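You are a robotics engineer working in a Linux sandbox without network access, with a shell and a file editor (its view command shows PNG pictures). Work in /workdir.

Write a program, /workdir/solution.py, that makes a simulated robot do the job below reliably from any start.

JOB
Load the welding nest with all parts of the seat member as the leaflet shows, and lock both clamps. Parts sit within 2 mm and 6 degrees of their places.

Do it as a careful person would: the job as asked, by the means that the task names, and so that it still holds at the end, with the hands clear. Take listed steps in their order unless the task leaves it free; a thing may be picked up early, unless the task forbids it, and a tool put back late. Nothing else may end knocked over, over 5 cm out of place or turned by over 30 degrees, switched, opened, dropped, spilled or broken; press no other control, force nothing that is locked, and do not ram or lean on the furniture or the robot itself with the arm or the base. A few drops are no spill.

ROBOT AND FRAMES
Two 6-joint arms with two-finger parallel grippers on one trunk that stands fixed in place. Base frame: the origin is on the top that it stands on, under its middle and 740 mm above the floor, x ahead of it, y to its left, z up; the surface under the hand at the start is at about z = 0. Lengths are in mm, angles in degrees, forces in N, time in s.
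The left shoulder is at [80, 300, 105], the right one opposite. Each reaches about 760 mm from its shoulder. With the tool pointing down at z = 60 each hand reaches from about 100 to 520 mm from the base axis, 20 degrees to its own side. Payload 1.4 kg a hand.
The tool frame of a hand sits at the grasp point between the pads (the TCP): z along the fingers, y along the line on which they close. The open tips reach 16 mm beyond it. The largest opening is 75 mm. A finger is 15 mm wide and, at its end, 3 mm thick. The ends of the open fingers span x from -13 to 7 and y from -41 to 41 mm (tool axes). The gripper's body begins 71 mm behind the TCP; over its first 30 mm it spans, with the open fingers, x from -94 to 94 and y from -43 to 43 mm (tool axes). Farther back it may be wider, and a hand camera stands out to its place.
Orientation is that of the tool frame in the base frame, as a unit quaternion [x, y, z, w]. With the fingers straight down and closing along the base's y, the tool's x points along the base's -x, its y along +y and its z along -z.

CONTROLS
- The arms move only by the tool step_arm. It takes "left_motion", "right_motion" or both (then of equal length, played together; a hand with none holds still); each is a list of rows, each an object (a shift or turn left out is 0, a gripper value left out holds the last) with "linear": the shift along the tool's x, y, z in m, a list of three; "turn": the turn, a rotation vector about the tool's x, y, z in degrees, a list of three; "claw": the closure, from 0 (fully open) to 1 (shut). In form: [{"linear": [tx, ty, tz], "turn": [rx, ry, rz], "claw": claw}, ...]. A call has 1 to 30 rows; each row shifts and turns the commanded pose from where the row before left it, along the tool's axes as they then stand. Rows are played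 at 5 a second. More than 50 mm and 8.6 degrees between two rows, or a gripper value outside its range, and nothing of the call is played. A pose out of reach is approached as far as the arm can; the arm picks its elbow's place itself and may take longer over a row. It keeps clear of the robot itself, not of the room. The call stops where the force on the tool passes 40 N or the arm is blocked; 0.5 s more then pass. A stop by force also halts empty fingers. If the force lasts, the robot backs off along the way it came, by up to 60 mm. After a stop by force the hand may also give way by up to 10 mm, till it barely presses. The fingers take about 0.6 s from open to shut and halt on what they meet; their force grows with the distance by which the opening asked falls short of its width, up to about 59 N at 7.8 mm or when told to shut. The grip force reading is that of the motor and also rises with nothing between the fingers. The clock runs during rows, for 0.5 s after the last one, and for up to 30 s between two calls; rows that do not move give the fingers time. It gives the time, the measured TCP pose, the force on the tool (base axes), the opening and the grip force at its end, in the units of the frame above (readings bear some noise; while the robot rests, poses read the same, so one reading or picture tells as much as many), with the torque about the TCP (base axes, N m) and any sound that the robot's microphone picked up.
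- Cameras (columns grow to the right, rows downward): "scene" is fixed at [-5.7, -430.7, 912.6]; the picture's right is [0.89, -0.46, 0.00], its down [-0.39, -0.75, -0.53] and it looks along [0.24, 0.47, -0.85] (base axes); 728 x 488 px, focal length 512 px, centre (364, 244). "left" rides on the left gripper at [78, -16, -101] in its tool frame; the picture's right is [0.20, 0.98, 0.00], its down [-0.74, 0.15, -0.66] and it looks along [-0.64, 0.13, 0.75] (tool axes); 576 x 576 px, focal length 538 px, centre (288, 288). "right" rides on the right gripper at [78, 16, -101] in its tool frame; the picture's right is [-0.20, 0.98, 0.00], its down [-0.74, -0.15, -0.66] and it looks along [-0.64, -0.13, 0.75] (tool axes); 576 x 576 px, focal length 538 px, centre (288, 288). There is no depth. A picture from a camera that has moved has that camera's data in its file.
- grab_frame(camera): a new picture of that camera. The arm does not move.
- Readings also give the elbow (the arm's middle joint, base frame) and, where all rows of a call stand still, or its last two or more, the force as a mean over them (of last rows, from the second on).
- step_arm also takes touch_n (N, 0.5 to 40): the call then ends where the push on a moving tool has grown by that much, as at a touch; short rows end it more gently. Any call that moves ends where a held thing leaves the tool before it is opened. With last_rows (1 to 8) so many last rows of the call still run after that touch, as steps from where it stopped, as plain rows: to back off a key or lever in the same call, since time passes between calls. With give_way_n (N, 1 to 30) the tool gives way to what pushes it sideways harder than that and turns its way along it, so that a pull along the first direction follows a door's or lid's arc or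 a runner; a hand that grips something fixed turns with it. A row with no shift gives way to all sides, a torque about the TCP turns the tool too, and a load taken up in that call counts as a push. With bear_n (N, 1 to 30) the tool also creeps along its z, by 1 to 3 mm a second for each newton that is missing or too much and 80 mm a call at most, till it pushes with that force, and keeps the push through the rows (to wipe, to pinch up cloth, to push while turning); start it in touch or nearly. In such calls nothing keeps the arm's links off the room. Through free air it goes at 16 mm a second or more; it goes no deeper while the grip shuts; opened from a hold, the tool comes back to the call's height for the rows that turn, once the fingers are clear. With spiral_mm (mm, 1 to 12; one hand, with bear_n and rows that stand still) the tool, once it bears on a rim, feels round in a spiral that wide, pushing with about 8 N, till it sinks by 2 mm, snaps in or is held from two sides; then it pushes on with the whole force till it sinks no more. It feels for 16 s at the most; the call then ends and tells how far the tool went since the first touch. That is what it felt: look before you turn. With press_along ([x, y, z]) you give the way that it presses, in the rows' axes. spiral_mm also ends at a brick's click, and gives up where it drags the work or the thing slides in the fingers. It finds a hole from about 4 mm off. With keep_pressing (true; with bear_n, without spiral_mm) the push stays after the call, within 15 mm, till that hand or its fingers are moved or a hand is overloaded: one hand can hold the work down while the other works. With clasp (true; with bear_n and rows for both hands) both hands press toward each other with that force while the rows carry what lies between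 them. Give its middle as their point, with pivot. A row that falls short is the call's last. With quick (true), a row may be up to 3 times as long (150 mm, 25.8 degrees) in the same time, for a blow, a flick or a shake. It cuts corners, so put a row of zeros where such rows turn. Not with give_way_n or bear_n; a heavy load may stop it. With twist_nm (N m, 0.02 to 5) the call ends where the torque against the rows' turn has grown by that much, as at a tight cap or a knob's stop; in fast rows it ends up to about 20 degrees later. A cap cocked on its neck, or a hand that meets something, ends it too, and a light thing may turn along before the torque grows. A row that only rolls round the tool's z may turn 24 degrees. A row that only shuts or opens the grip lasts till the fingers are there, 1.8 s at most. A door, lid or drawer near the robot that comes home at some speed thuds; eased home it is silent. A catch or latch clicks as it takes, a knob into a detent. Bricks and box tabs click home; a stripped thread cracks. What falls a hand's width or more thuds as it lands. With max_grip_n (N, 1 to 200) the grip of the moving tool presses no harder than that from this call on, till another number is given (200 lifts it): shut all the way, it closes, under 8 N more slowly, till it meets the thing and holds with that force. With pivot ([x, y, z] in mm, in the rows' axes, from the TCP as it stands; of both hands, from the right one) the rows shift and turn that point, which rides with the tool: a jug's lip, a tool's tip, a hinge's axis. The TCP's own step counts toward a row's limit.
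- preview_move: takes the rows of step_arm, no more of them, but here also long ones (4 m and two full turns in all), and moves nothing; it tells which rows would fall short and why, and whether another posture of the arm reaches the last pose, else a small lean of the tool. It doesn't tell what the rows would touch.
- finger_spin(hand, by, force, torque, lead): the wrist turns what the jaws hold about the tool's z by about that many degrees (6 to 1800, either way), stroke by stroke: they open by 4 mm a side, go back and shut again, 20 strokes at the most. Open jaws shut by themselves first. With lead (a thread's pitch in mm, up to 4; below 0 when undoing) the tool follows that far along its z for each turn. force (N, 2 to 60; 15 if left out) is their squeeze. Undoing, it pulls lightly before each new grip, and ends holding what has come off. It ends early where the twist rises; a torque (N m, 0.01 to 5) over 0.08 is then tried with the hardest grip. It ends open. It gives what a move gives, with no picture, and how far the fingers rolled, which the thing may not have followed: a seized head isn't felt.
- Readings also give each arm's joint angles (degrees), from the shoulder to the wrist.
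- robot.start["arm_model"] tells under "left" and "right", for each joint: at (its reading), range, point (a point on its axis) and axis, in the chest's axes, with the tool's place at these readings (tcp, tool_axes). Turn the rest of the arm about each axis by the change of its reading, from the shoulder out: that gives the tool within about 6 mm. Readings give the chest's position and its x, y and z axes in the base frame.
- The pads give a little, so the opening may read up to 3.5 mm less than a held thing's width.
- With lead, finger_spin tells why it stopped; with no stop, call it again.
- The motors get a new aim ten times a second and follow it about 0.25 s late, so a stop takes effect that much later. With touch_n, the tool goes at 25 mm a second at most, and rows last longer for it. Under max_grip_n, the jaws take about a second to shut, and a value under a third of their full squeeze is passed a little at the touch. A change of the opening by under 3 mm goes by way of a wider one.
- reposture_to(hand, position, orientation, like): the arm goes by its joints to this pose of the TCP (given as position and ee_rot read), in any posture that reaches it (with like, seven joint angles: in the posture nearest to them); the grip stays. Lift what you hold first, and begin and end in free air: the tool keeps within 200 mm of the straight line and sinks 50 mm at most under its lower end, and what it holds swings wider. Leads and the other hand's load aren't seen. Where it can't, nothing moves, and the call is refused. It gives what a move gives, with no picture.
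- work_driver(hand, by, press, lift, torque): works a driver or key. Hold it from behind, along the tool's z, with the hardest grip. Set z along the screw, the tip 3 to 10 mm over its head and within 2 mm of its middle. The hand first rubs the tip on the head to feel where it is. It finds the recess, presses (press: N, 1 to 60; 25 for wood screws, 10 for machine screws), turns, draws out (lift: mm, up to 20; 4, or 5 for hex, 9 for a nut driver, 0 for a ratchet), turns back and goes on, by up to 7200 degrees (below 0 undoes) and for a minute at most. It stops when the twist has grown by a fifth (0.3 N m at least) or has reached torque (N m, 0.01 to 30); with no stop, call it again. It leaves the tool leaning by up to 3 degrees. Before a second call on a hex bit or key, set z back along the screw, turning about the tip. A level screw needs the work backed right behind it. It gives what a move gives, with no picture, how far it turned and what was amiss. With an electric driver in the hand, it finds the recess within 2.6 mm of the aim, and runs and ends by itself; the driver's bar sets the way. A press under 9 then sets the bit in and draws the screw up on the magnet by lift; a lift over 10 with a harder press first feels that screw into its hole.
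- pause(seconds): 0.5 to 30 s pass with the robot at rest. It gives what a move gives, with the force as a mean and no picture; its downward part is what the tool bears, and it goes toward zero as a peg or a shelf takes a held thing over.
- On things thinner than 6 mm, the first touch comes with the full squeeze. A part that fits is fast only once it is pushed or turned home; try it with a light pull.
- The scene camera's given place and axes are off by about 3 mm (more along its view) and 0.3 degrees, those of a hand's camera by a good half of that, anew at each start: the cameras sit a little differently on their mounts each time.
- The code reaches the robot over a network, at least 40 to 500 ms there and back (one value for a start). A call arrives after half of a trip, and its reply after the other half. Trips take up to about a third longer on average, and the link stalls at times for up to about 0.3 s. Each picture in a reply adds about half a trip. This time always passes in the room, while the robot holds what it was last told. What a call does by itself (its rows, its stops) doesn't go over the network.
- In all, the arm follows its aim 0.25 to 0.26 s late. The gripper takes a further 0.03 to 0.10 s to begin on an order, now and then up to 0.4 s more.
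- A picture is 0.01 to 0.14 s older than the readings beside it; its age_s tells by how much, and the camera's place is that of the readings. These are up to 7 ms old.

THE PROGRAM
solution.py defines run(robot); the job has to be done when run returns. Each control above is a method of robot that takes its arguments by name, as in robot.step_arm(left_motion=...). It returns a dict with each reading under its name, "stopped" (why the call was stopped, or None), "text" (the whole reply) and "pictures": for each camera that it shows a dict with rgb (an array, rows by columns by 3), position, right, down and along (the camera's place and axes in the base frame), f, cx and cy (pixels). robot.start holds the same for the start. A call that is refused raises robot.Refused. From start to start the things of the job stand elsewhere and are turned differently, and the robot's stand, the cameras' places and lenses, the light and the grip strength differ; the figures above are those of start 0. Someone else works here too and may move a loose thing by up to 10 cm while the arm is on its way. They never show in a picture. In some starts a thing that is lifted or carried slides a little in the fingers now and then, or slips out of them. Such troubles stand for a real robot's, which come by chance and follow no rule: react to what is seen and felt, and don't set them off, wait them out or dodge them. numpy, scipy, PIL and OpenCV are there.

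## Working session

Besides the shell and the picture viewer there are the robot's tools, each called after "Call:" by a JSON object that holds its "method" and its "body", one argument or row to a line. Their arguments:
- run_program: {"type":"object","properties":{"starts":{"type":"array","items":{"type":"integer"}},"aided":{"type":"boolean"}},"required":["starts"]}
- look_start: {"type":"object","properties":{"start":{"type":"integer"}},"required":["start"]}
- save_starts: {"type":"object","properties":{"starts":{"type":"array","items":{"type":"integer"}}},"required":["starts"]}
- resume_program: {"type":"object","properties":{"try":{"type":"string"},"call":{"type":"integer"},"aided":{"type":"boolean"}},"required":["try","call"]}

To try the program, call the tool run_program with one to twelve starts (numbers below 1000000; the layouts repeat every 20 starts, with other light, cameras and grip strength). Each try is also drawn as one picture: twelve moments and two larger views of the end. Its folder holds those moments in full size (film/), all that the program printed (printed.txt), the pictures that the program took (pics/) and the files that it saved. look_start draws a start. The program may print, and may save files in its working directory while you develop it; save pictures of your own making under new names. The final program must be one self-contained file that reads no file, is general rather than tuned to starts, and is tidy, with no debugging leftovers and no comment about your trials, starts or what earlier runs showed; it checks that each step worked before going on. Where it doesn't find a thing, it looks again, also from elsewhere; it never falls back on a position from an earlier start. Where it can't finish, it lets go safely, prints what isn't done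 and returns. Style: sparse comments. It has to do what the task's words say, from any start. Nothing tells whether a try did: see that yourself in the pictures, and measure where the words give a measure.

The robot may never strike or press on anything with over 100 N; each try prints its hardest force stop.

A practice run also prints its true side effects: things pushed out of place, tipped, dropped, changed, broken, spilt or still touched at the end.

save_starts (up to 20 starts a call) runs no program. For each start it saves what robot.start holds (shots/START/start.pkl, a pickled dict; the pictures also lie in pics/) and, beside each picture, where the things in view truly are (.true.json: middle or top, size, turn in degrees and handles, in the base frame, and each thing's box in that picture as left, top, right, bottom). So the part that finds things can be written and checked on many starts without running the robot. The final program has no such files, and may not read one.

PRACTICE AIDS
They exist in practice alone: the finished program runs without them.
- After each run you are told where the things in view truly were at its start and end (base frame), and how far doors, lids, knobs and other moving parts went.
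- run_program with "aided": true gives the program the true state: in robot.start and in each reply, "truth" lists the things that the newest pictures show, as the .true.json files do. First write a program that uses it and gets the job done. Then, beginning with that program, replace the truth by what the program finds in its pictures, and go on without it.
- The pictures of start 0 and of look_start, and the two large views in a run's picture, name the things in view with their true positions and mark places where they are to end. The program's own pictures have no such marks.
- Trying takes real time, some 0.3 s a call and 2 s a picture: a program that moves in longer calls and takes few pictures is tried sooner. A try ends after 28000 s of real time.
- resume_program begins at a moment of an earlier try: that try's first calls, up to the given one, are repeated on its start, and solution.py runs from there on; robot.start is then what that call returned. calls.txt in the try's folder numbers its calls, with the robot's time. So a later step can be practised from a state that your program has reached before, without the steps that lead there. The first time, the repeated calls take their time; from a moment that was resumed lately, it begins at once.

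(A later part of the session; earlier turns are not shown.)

View /workdir/runs/027_start23/film.png

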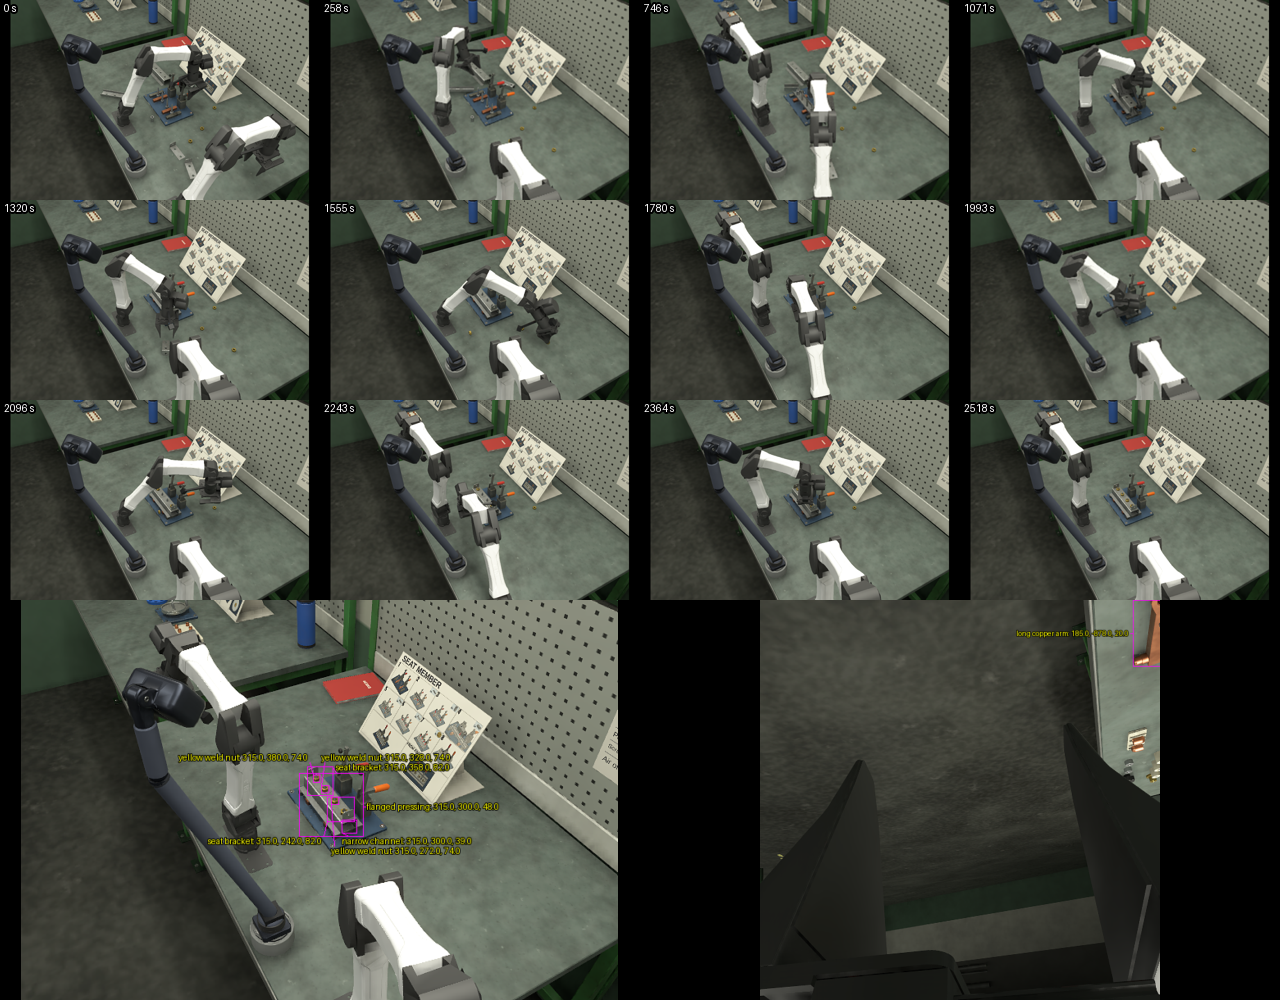

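```bash
cd /workdir; wc -l src/*.py dev/hooks.py; ls runs | tail -12; tail -15 runs/027_start27/log.txt | cut -c1-220
```

```text
   180 src/a_geom.py
   158 src/b_models.py
   229 src/c_vision.py
   216 src/d_chart.py
    69 src/e_filter.py
   269 src/f_arm.py
    99 src/g_room.py
   337 src/h_cell.py
   533 src/i_job.py
   140 dev/hooks.py
  2230 total
025_start16
025_start19
025_start5
025_start9
026_start0
026_start1
026_start4
026_start6
027_start22
027_start23
027_start27
027_start8
[765 t1679 c329]     settle 0.9/0.9 in 3
[766 t1680 c329]       at [ 306.4 -173.1  107.6] err [-0.1 -0.1  0.4] [-0.2 -0.  -0. ] F [1.2 0.3 2.9] w 18.2
[767 t1681 c329]       at [ 306.7 -173.   103. ] err [ 0.3 -0.1 -0.1] [-0.1 -0.1 -0. ] F [ 1.  -0.9  2.6] w 18.2
[768 t1682 c329]       at [ 306.3 -173.3   98.8] err [-0.2 -0.2 -0.3] [-0.1 -0.   0. ] F [-0.2 -0.3  2.4] w 18.2
[769 t1684 c329]       at [ 306.1 -172.8   94.6] err [-0.6  0.4 -0.8] [ 0.2  0.1 -0. ] F [0.  0.4 2.2] w 18.2
[770 t1686 c329]       at [ 306.  -172.1   86.2] err [-0.3  0.6 -0.6] [ 0.2  0.2 -0.1] F [ 0.8 -0.2  3.1] w 18.2
[771 t1686 c329]     see nest 0.65 n927 d [ 0.9  0.1 -0.   0.  -0.2 -0. ] 
[771 t1686 c330]     see nut 0.82 n78 d [-0.4  0.1  1.3 -0.5 -0.6  0.9] vs truth [-0.6  0.1 -2.2] tilt 178
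[774 t1691 c330]     see nest 0.60 n960 d [-1.  -0.3  0.6  0.  -0.  -0.1] 
[774 t1691 c330]     see nut 0.84 n105 d [-0.5  0.3 -2.4  0.7  3.3  1.5] vs truth [-0.4 -0.1 -1.6] tilt 180
[774 t1691 c330]   SEAT nut [-0.5 -0.1 -0.5  0.2  1.   1. ]
[774 t1691 c330]   NOTE loaded yellow weld nut
[778 t1705 c331]       anchor [-0.3 -0.7  2.6]
[778 t1705 c331] left offsets [ 0.4  0.2  0.3  1.1 -0.9  1.3] flex [ 0.   0.5 -1.2  4.5  2.7  0. ] foot [-4.6 -1.8 -1.7] tip [ 0.1 -0.7 -0.7 -0.5 -0.1  0.4]
[778 t1705 c331] right offsets [-0.4 -0.6  0.8 -0.8  0.8 -0. ] flex [0.  0.7 1.8 3.6 0.9 0. ] foot [-8.  -2.3 -1.8] tip [-0.2  0.  -1.2  0.4  0.2 -0. ]
```

```bash
cd /workdir; cat src/i_job.py
```

```text
# ---------------------------------------------------------------- handling parts

class Grasp:
    """A tool pose in a part's frame, good at each of the turns. Only a square grasp is meant for loading."""

    def __init__(self, pose, width, cost, headroom, turns=(np.eye(4),), square=False):
        self.pose, self.width, self.cost, self.headroom, self.turns, self.square = pose, width, cost, headroom, turns, square
        self.opening, self.least = min(75, width + 22), max(0.3, width * 0.65)


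def finger_tips(T, width):
    return apply(T, [(x, s * width / 2, z) for x, z in ((7, 16), (-7, 16), (-13, 9), (-31, -14)) for s in (-1, 1)])


@functools.lru_cache(None)
def grasps(kind):
    """The ways to take an upright part."""
    turns = {BRACKET: (0, 90, 180, 270), NUT: (0, 15, 30, 45)}.get(kind, (0,))
    rolls = (0, 7, -7, 14, -14, 22, -22)[:{NUT: 3, TUBE: 5}.get(kind)]
    pitches = (0, 8, -8, 16, -16, 24, -24, 32, -32, 38, -38, 44, -44)
    places = {STIFFENER: (0, 25, -25), CHANNEL: (0, 30, -30, 60, -60), PRESSING: (0, 25, -25, 50, -50)}.get(kind, (0,))
    found = []
    for turn, roll, pitch, along, shallow in itertools.product(turns, rolls, pitches, places, (0, 9) if kind is TUBE else (0,)):
        skew = turn % kind.period % 180
        width = kind.width if not skew else 2 if kind is BRACKET else 22
        cost = (pitch / 13) ** 2 + abs(roll) * (1 if kind is NUT else 0.5) + 6 * bool(skew) + abs(along) / 5 + shallow / 2
        T = shift(along, 0, shallow) @ frame(rz(turn) @ rx(roll) @ ry(-pitch) @ DOWN, kind.hold)
        floor = max(2, kind.tips + shallow - width * math.sin(math.radians(abs(roll))))
        T = back(T, (finger_tips(T, width)[:, 2].min() - floor) / T[2, 2])
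        headroom = (floor - kind.body.high[2] - 8) / T[2, 2]
        found.append(Grasp(T, width, cost, headroom, kind.turns, not (skew or roll or along or shallow)))
    return sorted(found, key=lambda grasp: grasp.cost)


def stances(kind, tool, width):
    """Poses in which a part held so can be let go on the table, each with its price, the cheapest first."""
    found, hand = [], make_hand(width + 12, 0)
    for top, regrasps, most in kind.rests:
        R = rot(swivel(top, UP))
        lean = swivel(R @ tool[:3, 2], -UP)
        for tilt in np.linspace(0, min(most, norm(lean)), 2 + most // 10)[:None if norm(lean) > 35 else 1]:
            if norm(lean) - tilt < 75:
                pose = kind.grounded(rot(tilt * unit(lean)) @ R)
                fall = max(0, 1.5 - lowest(hand, pose @ tool))
                if fall < 3:
                    found.append((70 * regrasps + tilt / 2 + 4 * fall + max(0, norm(lean) - tilt - 40) / 3, up(pose, fall)))
    return sorted(found, key=lambda stance: stance[0])


@functools.lru_cache(None)
def pinches(kind, top, height):
    """The ways to take a tumbled part that has this direction up and its origin at this height."""
    found, pose = [], frame(rot(swivel(top, UP)), (0, 0, height))
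    cloud = apply(pose, kind.body.cloud)
    pitches = (0, 12, -12, 24, -24, 32, -32, 38, -38, 44, -44)
    for (hold, axis, width), side, pitch, depth in itertools.product(kind.pinches, (1, -1), pitches, (10, 4)):
        y = side * pose[:3, :3] @ axis
        if abs(y[2]) > (0.55 if kind is TUBE else 0.75):
            continue
        x = unit(np.cross(UP, y))
        T = back(frame(np.c_[x, y, np.cross(x, y)] @ ry(pitch), apply(pose, hold)), 16 - depth)
        short = max(0, (finger_tips(T, width + 12)[:, 2].min() - 1.5) / T[2, 2])
        T = back(T, short)
        if depth - short < 1.5 or make_hand(width + 12, 0).distance(apply(inv(T), cloud)).min() < 2:
            continue
        for price, _ in stances(kind, inv(pose) @ T, width)[:1]:
            leverage = kind.mass * norm(apply(pose, hold)[:2] - apply(pose, kind.middle)[:2])
            headroom = min(55, (finger_tips(T, width)[:, 2].min() - cloud[:, 2].max() - 8) / T[2, 2])
            cost = price + (pitch / 13) ** 2 + 25 * abs(y[2]) + 10 - depth + short + leverage
            found.append(Grasp(inv(pose) @ T, width, cost, headroom))
    return found


class Job(Bench):
    def table_effort(self, room, T, grasp):
        """The effort of working on the table with the tool at T, and how far to open the fingers for it."""
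        options, shunned = [], sum(40 for failed in self.failures if norm(gap(failed, T)) < 22)
        for opening in (grasp.opening, grasp.width + 12):
            effort = room.effort([T, back(T, grasp.headroom)], back(T, 65), make_hand(opening, room.arm.sign, grasp.width))
            options.append((effort + shunned + 3 * len(options), opening))
            if effort < 8:
                break
        return least(options)

    def take(self, room, pose, grasp):
        """The least effort of a grasp over its turns, and that turn."""
        return least((self.table_effort(room, pose @ turn @ grasp.pose, grasp)[0], turn) for turn in grasp.turns)

    def give(self, room, kind, seat, tool):
        def effort(T):
            hand = make_hand(kind.width + 6, room.arm.sign)
            return room.effort([T, up(T, kind.rise + 5)], up(T, PIN_TOP + 22 - seat[2, 3]), hand)

        return least((effort(self.nest.pose() @ seat @ turn @ tool), seat @ turn) for turn in kind.turns)

    def gives(self, kind, seat):
        """The least effort of loading a part, and by how much it is harder with each arm and square grasp."""
        efforts = {}
        for room in (self.room(arm) for arm in self.arms):
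            for grasp in grasps(kind):
                if grasp.square:
                    efforts[room.arm, grasp] = self.give(room, kind, seat, grasp.pose)[0] / 2 + grasp.cost
        easiest = min(efforts.values())
        if math.isinf(easiest):
            raise Trouble(f'the place of the {kind.name} is out of reach')
        return easiest, {way: effort - easiest for way, effort in efforts.items()}

    def plan(self, part, pose, gives, detour=30, limit=math.inf):
        """The effort, arm, grasp and turn with which to pick up a part, for the nest or else for a stop."""
        best, rooms = (limit, None, None, None), {arm: self.room(arm, part) for arm in self.arms}
        if upright(pose):
            ways = [(min(gives.get((arm, grasp), math.inf), detour + grasp.cost), arm, grasp)
                    for arm in self.arms for grasp in grasps(part.kind)]
        else:
            choice = pinches(part.kind, tuple(pose[2, :3].round(2)), round(pose[2, 3], 1))
            cheapest = min((grasp.cost for grasp in choice), default=0)
            ways = [(grasp.cost - cheapest, arm, grasp) for arm in self.arms for grasp in choice]
        for cost, arm, grasp in sorted(ways, key=lambda way: way[0]):
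            if cost + 1 >= best[0]:
                break
            effort, turn = self.take(rooms[arm], pose, grasp)
            best = least([best, (cost + effort, arm, grasp, turn)])
        return best

    def choose_stop(self, arm, gives):
        """Where and how to put the held part down so that it comes nearer to being loaded."""
        part, room, best = arm.held, self.room(arm), (math.inf, None)
        kind, tool = part.kind, inv(part.local())
        for price, stance in stances(kind, tool, arm.grasp.width):
            if price + 20 > best[0]:
                break
            grasp = Grasp(stance @ tool, arm.grasp.width, 0, arm.grasp.headroom, kind.turns)
            for count, (risk, pose) in enumerate(self.free_places(part, arm, min(gives, key=gives.get, default=[arm])[0])):
                effort, turn = self.take(room, pose, grasp)
                if price + effort + risk < best[0]:
                    onward = self.plan(part, kind.resting(pose @ turn @ stance)[0], gives, math.inf, 200 * bool(gives))[0]
                    best = least([best, (price + effort + risk + onward, pose @ turn @ stance)])
                if best[0] < price + 8 + count or count > 80:
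                    break
        if best[1] is None:
            raise Trouble(f'no room to put the {kind.name} down')
        return best[1]

    def free_places(self, part, first, second):
        """Poses on the table with the risk that it is not bare there, the handiest for both arms first."""
        cloud = self.room(first, part).cloud
        cloud = cloud[cloud[:, 2] < 200]
        grid = np.array(list(itertools.product(range(100, 520, 20), range(-660, 661, 20))), float)
        gaps = cKDTree(cloud[:, :2]).query(grid)[0]
        tall = cKDTree(cloud[cloud[:, 2] > 50, :2]).query(grid)[0]
        risks = cv2.blur(np.where(self.area, 200.0 * (self.doubt > 0), 2000), (30, 30))
        cost = sum(((norm(grid - arm.base[:2], 1) - 300) / 60) ** 2 for arm in (first, second))
        cost += 250 / (gaps + 1) + 400 / (tall + 1) + norm(grid - part.pose()[:2, 3], 1) / 300 + value_at(risks, grid, 2000) / 10
        tried = []
        for x, y in grid[np.argsort(cost)][:500]:
            for yaw in range(0, part.kind.period, 30):
                pose = frame(rz(yaw), (x, y, 0))
                flat = apply(inv(pose), cloud * (1, 1, 0) + (0, 0, 5))
                fresh = all(norm(np.subtract((x, y, 2 * yaw), old)) > 55 for old in tried)
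                if fresh and part.kind.hull.distance(flat).min() > 18:
                    tried.append((x, y, 2 * yaw))
                    yield value_at(risks, apply(pose, part.kind.core), 2000).mean(), pose

    def sight(self, arm, part):
        view = self.look(arm.side)
        self.see_nest(view)
        count, share = self.in_sight(view, part)
        if count > 25:
            score = self.observe(view, part).score
            part.score = score if share > 0.6 or count > 120 else max(score, part.score)
        if part.score < 0.52:
            self.forget(part)
            raise Trouble(f'the {part.kind.name} is not where it was')

    def fetch(self, kind, gives):
        """Pick up the handiest loose part of a kind."""
        self.search(lambda: not any(map(self.short_of, self.fallen or KINDS)), 8)
        if kind in self.fallen and self.short_of(kind):
            self.rummage(kind)
        if not self.loose(kind):
            self.doubt, self.phantoms = self.doubt + 0.1 * self.odds, []
            self.fallen.setdefault(kind, self.backdrop)
            self.search(lambda: self.loose(kind), 25)
        if not self.loose(kind):
            raise Trouble(f'no {kind.name} is to be found')
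        best = (math.inf, None)
        raised = [part for part in self.loose(kind) if part.raised()]
        for part in raised or sorted(self.loose(kind), key=lambda part: -part.score)[:len(kind.seats)]:
            best = least([best, (*self.plan(part, part.pose(), gives, limit=best[0]), part)])
        if best[1] is None:
            self.forget(part)
            raise Trouble(f'the {kind.name} cannot be grasped')
        effort, arm, grasp, turn, part = best
        self.align(arm)
        self.park(self.other(arm))
        expected = part.pose()
        opening = self.table_effort(self.room(arm, part), expected @ turn @ grasp.pose, grasp)[1]
        self.travel(arm, arm.joints_near(back(expected @ turn @ grasp.pose, 65)), opening)
        arm.open_to(opening)
        part.loosen(on_table(6, 4))
        part.score = 0.0
        self.review(self.look(arm.side))
        now, opening = self.table_effort(self.room(arm, part), part.pose() @ turn @ grasp.pose, grasp)
        if part not in self.parts or norm(gap(expected, part.pose())) > 30 or now > effort + 15:
            raise Trouble(f'the {kind.name} is not where it was')
        self.failures.append(part.pose() @ turn @ grasp.pose)
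        self.pick(arm, part, turn, grasp, opening)
        self.failures.pop()

    def pick(self, arm, part, turn, grasp, opening):
        kind = part.kind
        arm.open_to(opening)
        for distance, tolerance in ((grasp.headroom, 2.5), (3, 1.5), (0, 0.8 if kind is NUT else 1.2)):
            T = back(part.pose() @ turn @ grasp.pose, distance)
            if distance:
                arm.move(T, 15)
            if arm.settle(T, tolerance) > (6 if distance else 3 if kind is NUT else 4.5) + stretch(arm.q) / 6:
                raise Trouble(f'the way to the {kind.name} is blocked')
            if distance:
                self.sight(arm, part)
        self.doubt_levers(arm, 15)
        local, raised = inv(arm.pose()) @ part.pose() @ turn, part.raised()
        local = shift(0, -apply(local @ grasp.pose, (0, 0, 0))[1], 0) @ local
        if not grasp.square:
            arm.shut(7)
        arm.shut()
        if not max(0.3, grasp.width - 6) < arm.width < grasp.width + (3 if grasp.square else 12):
            arm.open_to(opening)
            self.fallen[kind] = self.backdrop
            raise Trouble(f'the fingers missed the {kind.name}')
        part.put(local, [1.5, 0.7, 1.5, 1, 2.5, 2] if grasp.square else [3, 3, 3, 8, 8, 10], arm)
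        arm.held, arm.load, arm.grasp, arm.tried = part, kind.mass, grasp, None
        if raised:
            arm.move(up(arm.pose(), max(20, PIN_TOP + 15 - part.cloud()[:, 2].min())), 8)
        else:
            arm.follow(self.room(arm).way_out(), 17)
        self.observe(self.look(arm.side), part)
        self.look('scene')

    def check_hold(self, arm):
        """Measure how the part lies in the fingers, in which it may have slid; False if it is not seen."""
        part, view = arm.held, self.look(arm.side)
        local, others = part.local(), self.bodies(part)
        self.see_nest(view)
        fit = locate(view, part.body, part.pose(), IN_HAND, others)
        for scale in (1, 2):
            slides = scale * np.diag([6 + part.kind.reach / 6, 0, 6, 0, 12, 0])
            ways = np.array([100 * gap(local, nudge(np.eye(4), slide / 100) @ local) for slide in slides])
            wide = ways.T @ ways + np.diag(IN_HAND ** 2) * scale ** 4
            far = locate(view, part.body, part.pose(), wide, others, tries=5000 * scale ** 2, keep=5)
            slide = gap(part.pose(), far.pose)
            merit = far.score * min(1, far.count / (fit.count + 1)) ** 0.5 - 0.015 * slide @ np.linalg.solve(wide, slide)
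            if far.score > 0.52 and merit > fit.score + 0.03:
                fit, local = far, inv(arm.pose()) @ far.pose
            if fit.score > 0.47:
                part.put(local, IN_HAND, arm)
                self.observe(view, part, 0.4, start=fit.pose)
                return True
        return False

    def let_go(self, arm, width, seat=None):
        part, pose = arm.held, arm.held.pose()
        arm.held, arm.load = None, 0.0
        part.seat, part.sure = seat, False
        if seat is None:
            pose, tilt = part.kind.resting(pose)
            part.put(pose, on_table(3, 3) * (1 + tilt / 30))
        else:
            part.put(seat, PLAY, self.nest)
        self.dress_nest()
        arm.open_to(width)

    def set_down(self, arm, pose):
        part = arm.held
        self.travel(arm, arm.joints_near(up(back(pose @ inv(part.local()), 35), 25)))
        seen = self.check_hold(arm)
        T = pose @ inv(part.local())
        arm.move(up(T, 8), 15)
        arm.settle(up(T, 6), 2.5, apply(part.local(), part.kind.hull.points))
        arm.move(up(T, -1), 5)
        self.let_go(arm, self.table_effort(self.room(arm), T, arm.grasp)[1])
        if not seen:
            self.forget(part)
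        arm.move(back(T, 65))

    def insert(self, arm, seat):
        part = arm.held
        kind = part.kind

        def goal(height):
            shy = np.interp(height - kind.rise, (8, 16), (0, -3))
            return self.nest.pose() @ shift(shy, 0, height) @ seat @ inv(part.local())

        def holes():
            return apply(part.local(), kind.holes)

        def heights():
            return (apply(inv(self.nest.pose() @ seat) @ part.pose(), kind.holes) - kind.holes)[:, 2]

        def bottom():
            """The stiffener is let go before the fingers can wedge between the channel's walls."""
            tips = apply(inv(part.local()), make_hand(kind.width, arm.sign).points)[:, 2].min()
            return max(0, 20 - tips) if kind is STIFFENER else 0

        def check():
            seen = self.check_hold(arm)
            if not seen or bottom() > 12 or any(arm.joints(goal(level), 0.5) is None for level in (0, kind.rise)):
                raise Trouble(f'the {kind.name} lies awkwardly in the fingers')

        self.travel(arm, arm.joints_near(goal(PIN_TOP + 22 - seat[2, 3])))
        check()
        for _ in range(4):
            arm.follow([arm.joints_near(goal(kind.rise + above)) for above in (18, 9)], 12)
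            arm.settle(goal(kind.rise + 7), 2.0, holes())
            check()
            arm.settle(goal(kind.rise + 4), 0.9, holes(), 10)
            level = kind.rise + 4
            while bottom() + 1 < heights().mean() < level + 8 and level > bottom() - 5:
                level -= 4 if level > kind.rise - 12 else np.clip(level - bottom(), 3, 10)
                arm.move(goal(level), 8)
            self.check_hold(arm)
            if np.abs(heights()).max() < bottom() + 4.5:
                return
            arm.move(up(arm.pose(), kind.rise + 6 - heights().min()), 12)
        raise Trouble(f'the {kind.name} does not go onto the pins')

    def leave_nest(self, arm, height):
        """Rise with the hand leaning away from the clamps' pads."""
        tips = frame(self.nest.pose()[:3, :3], apply(arm.pose(), (0, 0, 8)))
        path = [tips @ frame(ry(-4), (x, 0, z)) @ inv(tips) @ arm.pose() for x, z in ((-1, 14), (-3, 28), (-10, height))]
        arm.follow([arm.joints_near(T) for T in path], 12)

    def check_seat(self, part, *views):
        """See that a loaded part sits in its place. If not, it counts as loose again."""
        seat, askew = part.seat, Fit(None, 0.6)
        for view in itertools.chain(views, self.views_of(self.aligned or self.arms, part.cloud())):
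            self.dress_nest(part)
            self.see_nest(view)
            part.put(seat, PLAY, self.nest)
            if self.in_sight(view, part)[0] > 20:
                seen = self.observe(view, part).score > 0.5
                part.sure = seen and part.kind.apart(seat, part.local()) < 3.5 + part.kind.reach / 50
                if not part.sure:
                    fit = locate(view, part.body, up(part.pose(), 10), (4, 4, 12, 6, 6, 6), self.bodies(part), tries=8000)
                    askew = max(askew, fit, key=lambda fit: fit.score)
            self.dress_nest()
            if part.sure:
                return
        part.seat = None
        self.fallen[part.kind] = self.backdrop
        self.dress_nest()
        if askew.pose is None:
            self.forget(part)
        else:
            part.put(askew.pose, PLAY)
        raise Trouble(f'the {part.kind.name} does not sit in its place')

    def deliver(self, arm, seat, easiest, gives):
        """Load the held part if it is well held for that, else put it down for another grasp."""
        part, kind = arm.held, arm.held.kind
        square = max(abs((part.local() @ turn)[1, 1]) for turn in kind.turns) > 0.985
        effort, target = self.give(self.room(arm), kind, seat, inv(part.local()))
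        if not square or arm.tried is seat or self.ajar() or effort / 2 > easiest + 50:
            self.set_down(arm, self.choose_stop(arm, gives))
            return
        arm.tried = seat
        self.insert(arm, target)
        self.let_go(arm, kind.width + 8, seat)
        self.leave_nest(arm, PIN_TOP + 15 - seat[2, 3])
        self.check_seat(part, self.look(arm.side))

    def ajar(self):
        return [clamp for clamp in self.clamps if clamp.angle < Clamp.OPEN]

    def recover(self):
        """Get the hands clear after a step went wrong. A part lost over its place may have fallen into it."""
        for arm in self.arms:
            self.doubt_levers(arm, 70)
            with contextlib.suppress(Trouble):
                if arm.held:
                    arm.play([{}] * 5)
            with contextlib.suppress(Trouble):
                if arm.lost():
                    part = arm.held
                    over = arm.tried is not None and norm((self.nest.pose() @ arm.tried - part.pose())[:2, 3]) < 25
                    self.fallen[part.kind] = self.backdrop
                    self.let_go(arm, arm.width + 14, arm.tried if over else None)
                    if not over:
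                        self.forget(part)
                if arm.adrift and (arm.held or arm.tried is not None):
                    arm.move(up(arm.pose(), 30), 10)
                elif arm.adrift or arm.pose()[2, 3] < 65:
                    arm.move(back(arm.pose(), 45), 15)

    def persist(self, step, done, tries):
        trouble = Trouble('too many tries')
        for _ in range(tries):
            try:
                step()
            except Trouble as error:
                trouble = error
                self.recover()
            if done():
                return
        raise trouble

    def load(self, kind, seat):
        easiest, gives = self.gives(kind, seat)

        def seated():
            return [part for part in self.parts if part.seat is seat]

        def step():
            self.check_levers()
            if self.holding():
                self.deliver(self.holding()[0], seat, easiest, gives)
            elif seated():
                self.check_seat(seated()[0])
            elif self.ajar():
                self.turn_lever(self.ajar()[0], Clamp.OPEN)
            else:
                self.fetch(kind, gives)

        self.persist(step, lambda: any(part.sure for part in seated()), 24)

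    def swing(self, clamp, point, width, goal, grip):
        """Take a lever at this point of it and turn it to the angle goal."""
        def tool(angle, pitch):
            return self.nest.pose() @ frame(ry(-pitch) @ DOWN, apply(clamp.at(angle), point))

        def effort(room, angle, pitch):
            T = tool(angle, pitch)
            return room.effort([T], back(T, 50), make_hand(width + 20, room.arm.sign))

        self.dress_nest(clamp)
        rooms = [self.room(arm) for arm in self.arms]
        self.dress_nest()
        pitches, sweep = range(-16, 49, 8), clamp.angle - goal
        efforts = {room: [[effort(room, angle, p) for p in pitches] for angle in (clamp.angle, goal)] for room in rooms}
        cost, arm, first, last = least((a + b + abs(q - p - np.clip(sweep, -24, 24)) / 4 + (p / 20) ** 2, room.arm, p, q)
                                       for room, (starts, ends) in efforts.items()
                                       for a, p in zip(starts, pitches) for b, q in zip(ends, pitches))
        if math.isinf(cost):
            raise Trouble(f'the {clamp.name} is out of reach')
        self.park(self.other(arm))
        self.travel(arm, arm.joints_near(back(tool(clamp.angle, first), 50)), width + 20)
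        arm.open_to(width + 20)
        self.see_lever(self.look(arm.side), clamp)
        if abs(clamp.angle - goal - sweep) > 12:
            raise Trouble(f'the {clamp.name} has moved')
        clamp.sure = False
        for distance, tolerance in ((30, 3), (0, 2)):
            arm.move(back(tool(clamp.angle, first), distance), 15)
            arm.settle(back(tool(clamp.angle, first), distance), tolerance)
        try:
            arm.shut(grip)
            if abs(arm.width - width) > 5:
                raise Trouble(f'the fingers missed the {clamp.name}')
            arc = np.linspace((clamp.angle, first), (goal, last), 2 + int(abs(sweep) / 3))[1:]
            arm.follow([arm.joints_near(tool(angle, pitch)) for angle, pitch in arc], 8)
            clamp.angle = np.clip(goal, Clamp.SHUT, Clamp.OPEN)
            self.dress_nest()
        finally:
            arm.open_to(width + 20)
            arm.move(back(arm.pose(), 50))
        self.see_lever(self.look(arm.side), clamp)

    def turn_lever(self, clamp, goal):
        """The handle can be reached only near the shut end, so the rest of the way goes by the clamp's arm."""
        if goal == Clamp.SHUT and clamp.angle < 45:
            self.swing(clamp, (0, 0, 78), 18, -12, 200)
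        elif clamp.angle < 22:
            self.swing(clamp, (0, 0, 78), 18, 40, 200)
        else:
            self.swing(clamp, (-78, 0, 0), 11, 28 if goal == Clamp.SHUT else 104, 8)

    def lock(self):
        def unlocked():
            return [clamp for clamp in self.clamps if clamp.angle > 5]

        def step():
            self.check_levers()
            if unlocked():
                self.turn_lever(unlocked()[0], Clamp.SHUT)
                for clamp in self.clamps:
                    clamp.sure &= bool(unlocked())

        self.persist(step, lambda: not unlocked() and all(clamp.sure for clamp in self.clamps), 16)

    def survey(self):
        for arm in self.arms:
            self.find_fingers(arm)
        self.review(self.look('scene'))
        for arm in self.arms:
            self.park(arm)
        self.search(lambda: self.nest.base is not None, 12)
        if self.nest.base is None:
            raise Trouble('the nest is not to be found')

    def work(self):
        self.survey()
        for kind in KINDS:
            for seat in kind.seats:
                self.load(kind, seat)
            self.fallen.clear()
        self.lock()

    def withdraw(self):
        """Put down what is held and get the hands clear."""
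        for _, arm in itertools.product(range(3), self.arms):
            try:
                if arm.held:
                    self.set_down(arm, self.choose_stop(arm, {}))
                arm.open_to(max(arm.width, 30))
                self.park(arm)
            except Trouble:
                self.recover()

    def undone(self):
        loaded = [part.kind for part in self.parts if part.sure]
        missing = [f'{len(kind.seats) - loaded.count(kind)} x {kind.name} not loaded'
                   for kind in KINDS if loaded.count(kind) < len(kind.seats)]
        return missing + [f'{clamp.name} not seen locked' for clamp in self.clamps if clamp.angle > 5 or not clamp.sure]


def run(robot):
    job = Job(robot)
    try:
        job.work()
        print('All parts are loaded and both clamps are locked.')
    except Trouble as trouble:
        print(f'Not finished, as {trouble}: {", ".join(job.undone())}.')
    job.withdraw()
```

```bash
cd /workdir; cat dev/hooks.py; cat dev/x_drop.py; cat runs/027_start27/printed.txt; tail -5 runs/027_start27/calls.txt | cut -c1-200; cat dev/ev.sh dev/ev2.sh
```

```text
# ================================================================ development hooks
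import pickle,time,os,traceback
np.set_printoptions(precision=1,suppress=True,linewidth=200)
LIMITS=[1300,320,60];LOG=dict(moves=[],scenes=[],views=[]);CUR={'n':0,'truth':None,'clock':0,'k':0}
def P(*a):
    with open('log.txt','a') as f: print(f"[{CUR['n']} t{CUR['clock']:.0f} c{time.process_time():.0f}]",*a,file=f)
class Spy:
    def __init__(s,r): s.r=r;s.start=r.start;s.Refused=r.Refused
    def __getattr__(s,n):
        def f(**k):
            if CUR['n']>LIMITS[0] or len(LOG['views'])>LIMITS[1] or CUR['k']>LIMITS[2]: raise SystemError('dev limit')
            CUR['n']+=1;x=getattr(s.r,n)(**k);CUR['clock']=x.get('clock',CUR['clock'])
            if n=='grab_frame': CUR['truth']=x.get('truth')
            extra=[l for l in x['text'].split('\n') if l and (not l.startswith(('left','right','chest','clock','stops so')) or l.startswith(('left hand','right hand')))]
            if n!='grab_frame' and (x['stopped'] or extra): P('  REPLY',extra)
            return x
        return f
def name_of(t): return t.kind.name.split()[-1] if hasattr(t,'kind') else 'nest' if len(t.body.solids)>8 else 'leaflet' if t.body is LEAFLET else 'lever'
def show(T): return np.r_[T[:3,3],rotvec(rz(-yaw_of(T))@T[:3,:3])[:2],yaw_of(T)]
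def overlay(view,items,tag):
    im=(255*(view.rgb/255)**.75).astype(np.uint8)[...,::-1].copy()
    im[view.blind^ndimage.binary_erosion(view.blind)]=(255,100,0)
    for px,col in items:
        for u,v in np.rint(px).astype(int):
            if 0<=u<im.shape[1] and 0<=v<im.shape[0]: im[v,u]=col
    if view.width==view.height: im=im[::-1,::-1].copy()
    cv2.putText(im,tag,(3,14),0,.45,(0,255,255),1)
    os.makedirs('ov',exist_ok=True);cv2.imwrite(f"ov/{view.n:03d}.jpg",im,[cv2.IMWRITE_JPEG_QUALITY,93])
def wrapm(cls,name):
    def deco(f):
        old=getattr(cls,name,None);setattr(cls,name,lambda s,*a,**k:f(old,s,*a,**k))
    return deco
@wrapm(Bench,'look')
def _(old,s,name):
    v=old(s,name);v.n=CUR['n'];v.items=[];v.tag=str(v.n);v.truth=CUR['truth']
    LOG['views'].append(dict(n=v.n,name=name,pose=v.pose,blind=np.packbits(v.blind),truth=v.truth,q=[a.q for a in s.arms],w=[a.width for a in s.arms],tool=[a.pose() for a in s.arms],obs=[]));v.log=LOG['views'][-1]
    return v
@wrapm(Bench,'observe')
def _(old,s,view,thing,least=0.5,**k):
    before=thing.pose();cam=view.camera.pose();loc=thing.local();others=[(o.body,o.pose()) for o in s.things(thing)]
    f=old(s,view,thing,least,**k);after=view.pose;view.pose=cam
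    view.items.append((view.project(apply(f.pose,Outline(view,thing.body,f.pose,others,3).points)),(0,0,255) if f.score<least else (0,255,0) if thing is s.nest else (255,0,255)))
    view.tag+=f' {name_of(thing)} {f.score:.2f}';overlay(view,view.items,view.tag);view.pose=after
    view.log['obs'].append(dict(name=name_of(thing),score=f.score,share=f.share,count=f.count,cam=cam,before=before,fit=f.pose,held=isinstance(thing.parent,Arm)))
    extra=''
    if view.truth and hasattr(thing,'kind'):
        c=apply(thing.pose(),(thing.body.low+thing.body.high)/2);tr=[t for t in view.truth if t['name']==thing.kind.name]
        if tr and 'nest' in CUR:
            t=min(tr,key=lambda t:norm(t['centre']-c));extra=f"vs truth {apply(CUR['nest']@inv(s.nest.pose()),c)-t['centre']} tilt {t['tilt']}"
    if view.width==view.height or f.score<least: P(f'    see {name_of(thing)} {f.score:.2f} n{f.count} d',gap(before,f.pose),extra)
    return f
@wrapm(Arm,'follow')
def _(old,s,path,*a,**k):
    q0,a0=s.q,s.aim
    try: return old(s,path,*a,**k)
    finally:
        LOG['moves'].append(dict(n=CUR['n'],side=s.side,q0=q0,a0=a0,path=path,q=s.q,aim=s.aim,load=s.load,F=s.force,args=a))
        if path[-1] is not None and CUR.get('verbose'):
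            G=s.pose(path[-1]);T=s.pose();P('      at',T[:3,3],'err',T[:3,3]-G[:3,3],rotvec(T[:3,:3]@G[:3,:3].T),'F',s.force,'w',s.width)
@wrapm(Arm,'steer')
def _(old,s,aims,rest):
    q0,a0=s.q,s.aim
    try: return old(s,aims,rest)
    finally:
        if CUR.get('kick'): LOG['moves'].append(dict(n=CUR['n'],side=s.side,q0=q0,a0=a0,path=[aims[-1]+s.sag(q0)],q=s.q,aim=aims[0],load=s.load,F=s.force,args='kick'))
@wrapm(Arm,'settle')
def _(old,s,T,tol,*a,**k):
    n=CUR['n'];v=CUR.get('verbose');CUR['kick']=1;m=old(s,T,tol,*a,**k);CUR['kick']=0;P(f"    settle {m:.1f}/{tol} in {CUR['n']-n}");return m
@wrapm(Arm,'shut')
def _(old,s,*a):
    old(s,*a);P('    width',s.width,*a)
Grasp.desc=property(lambda g:f"w{g.width} {'square' if g.square else ''} cost {g.cost:.0f} at {g.pose[:3,3].round()} z {g.pose[:3,2]*10}")
@wrapm(Job,'plan')
def _(old,s,part,pose,gives,*a,**k):
    r=old(s,part,pose,gives,*a,**k);e,arm,grasp,turn=r[:4]
    if not a and arm: P('  plan',name_of(part),show(pose),f'{e:.0f}',*([arm.side,grasp.desc,'q',arm.joints(pose@turn@grasp.pose),f'give {gives.get((arm,grasp),99):.0f}'] if arm else []))
    return r
@wrapm(Job,'choose_stop')
def _(old,s,*a):
    r=old(s,*a);P('  stop',None if r is None else show(r));return r
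@wrapm(Job,'see_lever')
def _(old,s,view,clamp):
    r=old(s,view,clamp);T=s.nest.pose()@clamp.at(clamp.angle)
    view.items.append((view.project(apply(T,Outline(view,clamp.body,T,[],3).points)),(0,255,255)));overlay(view,view.items,view.tag)
    P('    clamp',clamp.name,clamp.sure,f'{clamp.angle:.1f}','truth',[t['now'] for t in view.truth or [] if t['name'].startswith(clamp.name[:3]) and 'now' in t]);return r
def traced(name,verbose=0):
    if not hasattr(Job,name): return
    @wrapm(Job,name)
    def _(old,s,*a,**k):
        P(name.upper(),*[getattr(x,'name',None) or getattr(x,'side','') for x in a]);v=CUR.get('verbose');CUR['verbose']=verbose
        try: return old(s,*a,**k)
        except Trouble as e: P('  TROUBLE in',name,':',e);raise
        finally: CUR['verbose']=v
for n in('load','fetch','deliver','pick','set_down','recover','swing'): traced(n)
for n in('insert','lock'): traced(n,1)
@wrapm(Bench,'review')
def _(old,s,view):
    CUR['k']+=1;before=list(s.parts);old(s,view);overlay(view,view.items,view.tag)
    new=[p for p in s.parts if p not in before];gone=[p for p in before if p not in s.parts]
    f=lambda ps:' '.join(f'{name_of(p)}({p.pose()[0,3]:.0f},{p.pose()[1,3]:.0f};{p.score:.2f})' for p in ps)
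    P('  review',view.log['name'],'NEW '+f(new) if new else '','GONE '+f(gone) if gone else '',[sum(p.kind is k for p in s.parts) for k in KINDS],f'doubt {s.doubt.sum()/100:.0f}')
@wrapm(Job,'check_hold')
def _(old,s,arm,*a):
    CUR['k']=0;part=arm.held;before=part.local()
    try:
        r=old(s,arm,*a)
        if not r: P('  NOTE unseen in hand')
        return r
    finally:
        d=gap(before,part.local())
        if norm(d[:3])>5 or norm(d[3:5])>5: P('  SLID',name_of(part),d)
@wrapm(Job,'check_seat')
def _(old,s,part,*views):
    seat=part.seat
    try: return old(s,part,*views)
    finally: P('  SEAT',name_of(part),gap(seat,part.local()))
@wrapm(Arm,'anchor')
def _(old,s):
    T=s.pose();old(s);P('      anchor',s.pose()[:3,3]-T[:3,3])
@wrapm(Arm,'call')
def _(old,s,c,**k):
    try: return old(s,c,**k)
    except Trouble as e:
        if e.__cause__: P('  NOTE refused',e)
        raise
_run=run
@wrapm(Bench,'__init__')
def _(old,s,r): CUR['job']=s;old(s,r)
def run(robot):
    for t in robot.start.get('truth') or []:
        if t['name']=='red nest clamp': CUR['nest']=shift(*np.array(t['pivot'])-[72,54,93])
    try: (EXPERIMENT or _run)(Spy(robot))
    except Exception as e: P(traceback.format_exc());print('EXC',CUR['n'],repr(e))
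    finally:
        j=CUR['job']
        for a in j.arms: P(a.side,'offsets',j.estimate.mean[a.offsets],'flex',10*j.estimate.mean[a.flex],'foot',j.estimate.mean[a.foot],'tip',j.estimate.mean[a.tip])
        LOG['mean']=j.estimate.mean;LOG['nest']=j.nest.pose() if j.nest.base is not None else None
        pickle.dump(LOG,open('log.pkl','wb'))
RNG={};DROPS={}
LIMITS[:]=3000,700,60
class Skip(Exception): pass
@wrapm(Arm,'play')
def _(old,s,rows,**k):
    moving=[i for i,r in enumerate(rows) if 'linear' in r]
    if s.held and len(moving)>3 and not CUR.get('nodrop') and DROPS.get(CUR['load'],0)<MOST:
        low=s.held.cloud()[:,2].min();near=norm((s.held.pose()-CUR['job'].nest.pose())[:2,3]*(3,1))<120
        if low>(92 if near else 25):
            hit=[i for i in moving if RNG['r'].random()<RATE]
            if hit:
                i=hit[0];DROPS[CUR['load']]=DROPS.get(CUR['load'],0)+1;rows=(rows+[{}]*3)[:i+3];rows[i]={**rows[i],'claw':1-(s.width+16)/75}
                old(s,rows);P('  NOTE drop',name_of(s.held),'at',(s.held.pose()-CUR['job'].nest.pose())[:3,3],'from',low.round());CUR['dropped']=s.held.kind.name;CUR['told']=set()
                old(s,[{'claw':1},{}])
                s.aim,s.adrift=s.q.copy(),True;raise Trouble('drop did not take')
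    return old(s,rows,**k)
@wrapm(Bench,'look')
def _(old,s,name):
    v=old(s,name)
    for t in v.truth or []:
        key=(t['name'],*np.round(np.array(t['centre'])/3))
        if key not in CUR.setdefault('known',set()):
            CUR['known'].add(key)
            if t['name']==CUR.get('dropped') and not s.holding(): P('  NOTE fell to',np.array(t['centre'])-CUR['job'].nest.pose()[:3,3].round(),'tilt',t['tilt']);CUR['dropped']=None
    return v
@wrapm(Job,'fetch')
def _(old,s,kind,gives):
    try: return old(s,kind,gives)
    except Trouble as e:
        if 'to be found' in str(e): raise Skip()
        raise
@wrapm(Job,'load')
def _(old,s,kind,seat):
    CUR['load']=id(seat);CUR['k']=0
    try: old(s,kind,seat);P('  NOTE loaded',kind.name) if id(seat) in DROPS else 0
    except (Skip,Trouble) as e:
        P('  NOTE SKIPPED',kind.name,e);print('SKIPPED',kind.name,e)
        if kind in(CHANNEL,PRESSING) or s.holding(): raise Trouble('skipped')
Job.lock=lambda s:None
RATE,MOST=1/28,1
def EXPERIMENT(robot):
    RNG['r']=np.random.default_rng(int(abs(robot.start['pictures']['scene']['position'][0])*1000));_run(robot)
All parts are loaded and both clamps are locked.
774 1690.9 s grab_frame
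775 1692.8 s step_arm
776 1699.9 s step_arm
777 1703.7 s step_arm
778 1704.7 s reposture_to
#!/bin/bash
# events of a run
for d in /workdir/runs/$1_start*; do echo "== $(basename $d) $(tail -1 $d/log.txt | cut -d']' -f1) pics $(ls $d/pics/*.png | wc -l) stops $(grep -c SET_DOWN $d/log.txt)"; grep "SLID\|REPLY\|TROUBLE in \(fetch\|deliver\|swing\)\|Error\|NOTE" $d/log.txt | grep -v "heard: click'\]$" | cut -c1-${2:-200} | awk '{k=$0;sub(/^[^]]*\]/,"",k);if(k!=p)print;p=k}' | head -${3:-10}; done
cat /workdir/runs/$1_start*/log.txt | grep " settle " | awk '{split($(NF-2),a,"/"); n[a[2]]++; c[a[2]]+=$NF; if(a[1]>a[2])f[a[2]]++; if(a[1]>2.5 && a[1]>a[2])g[a[2]]++} END{for(k in n) printf "tol %s n %d calls %.1f fail %d bad %d; ", k,n[k],c[k]/n[k],f[k],g[k]; print ""}'
#!/bin/bash
/workdir/dev/ev.sh $1 ${2:-130} ${3:-45} | sed 's/ t[0-9]* c[0-9]*\]  */] /; s/NOTE //; s/TROUBLE in //; s/yellow weld //; s/ from .*//; s/  */ /g' | grep -v "slipped out\|heard: thud\|try: old\|LIMITS\|^tol" | awk '/fell to|loaded/{printf " %s",$0;next}{printf "\n%s",$0}END{print ""}'
```

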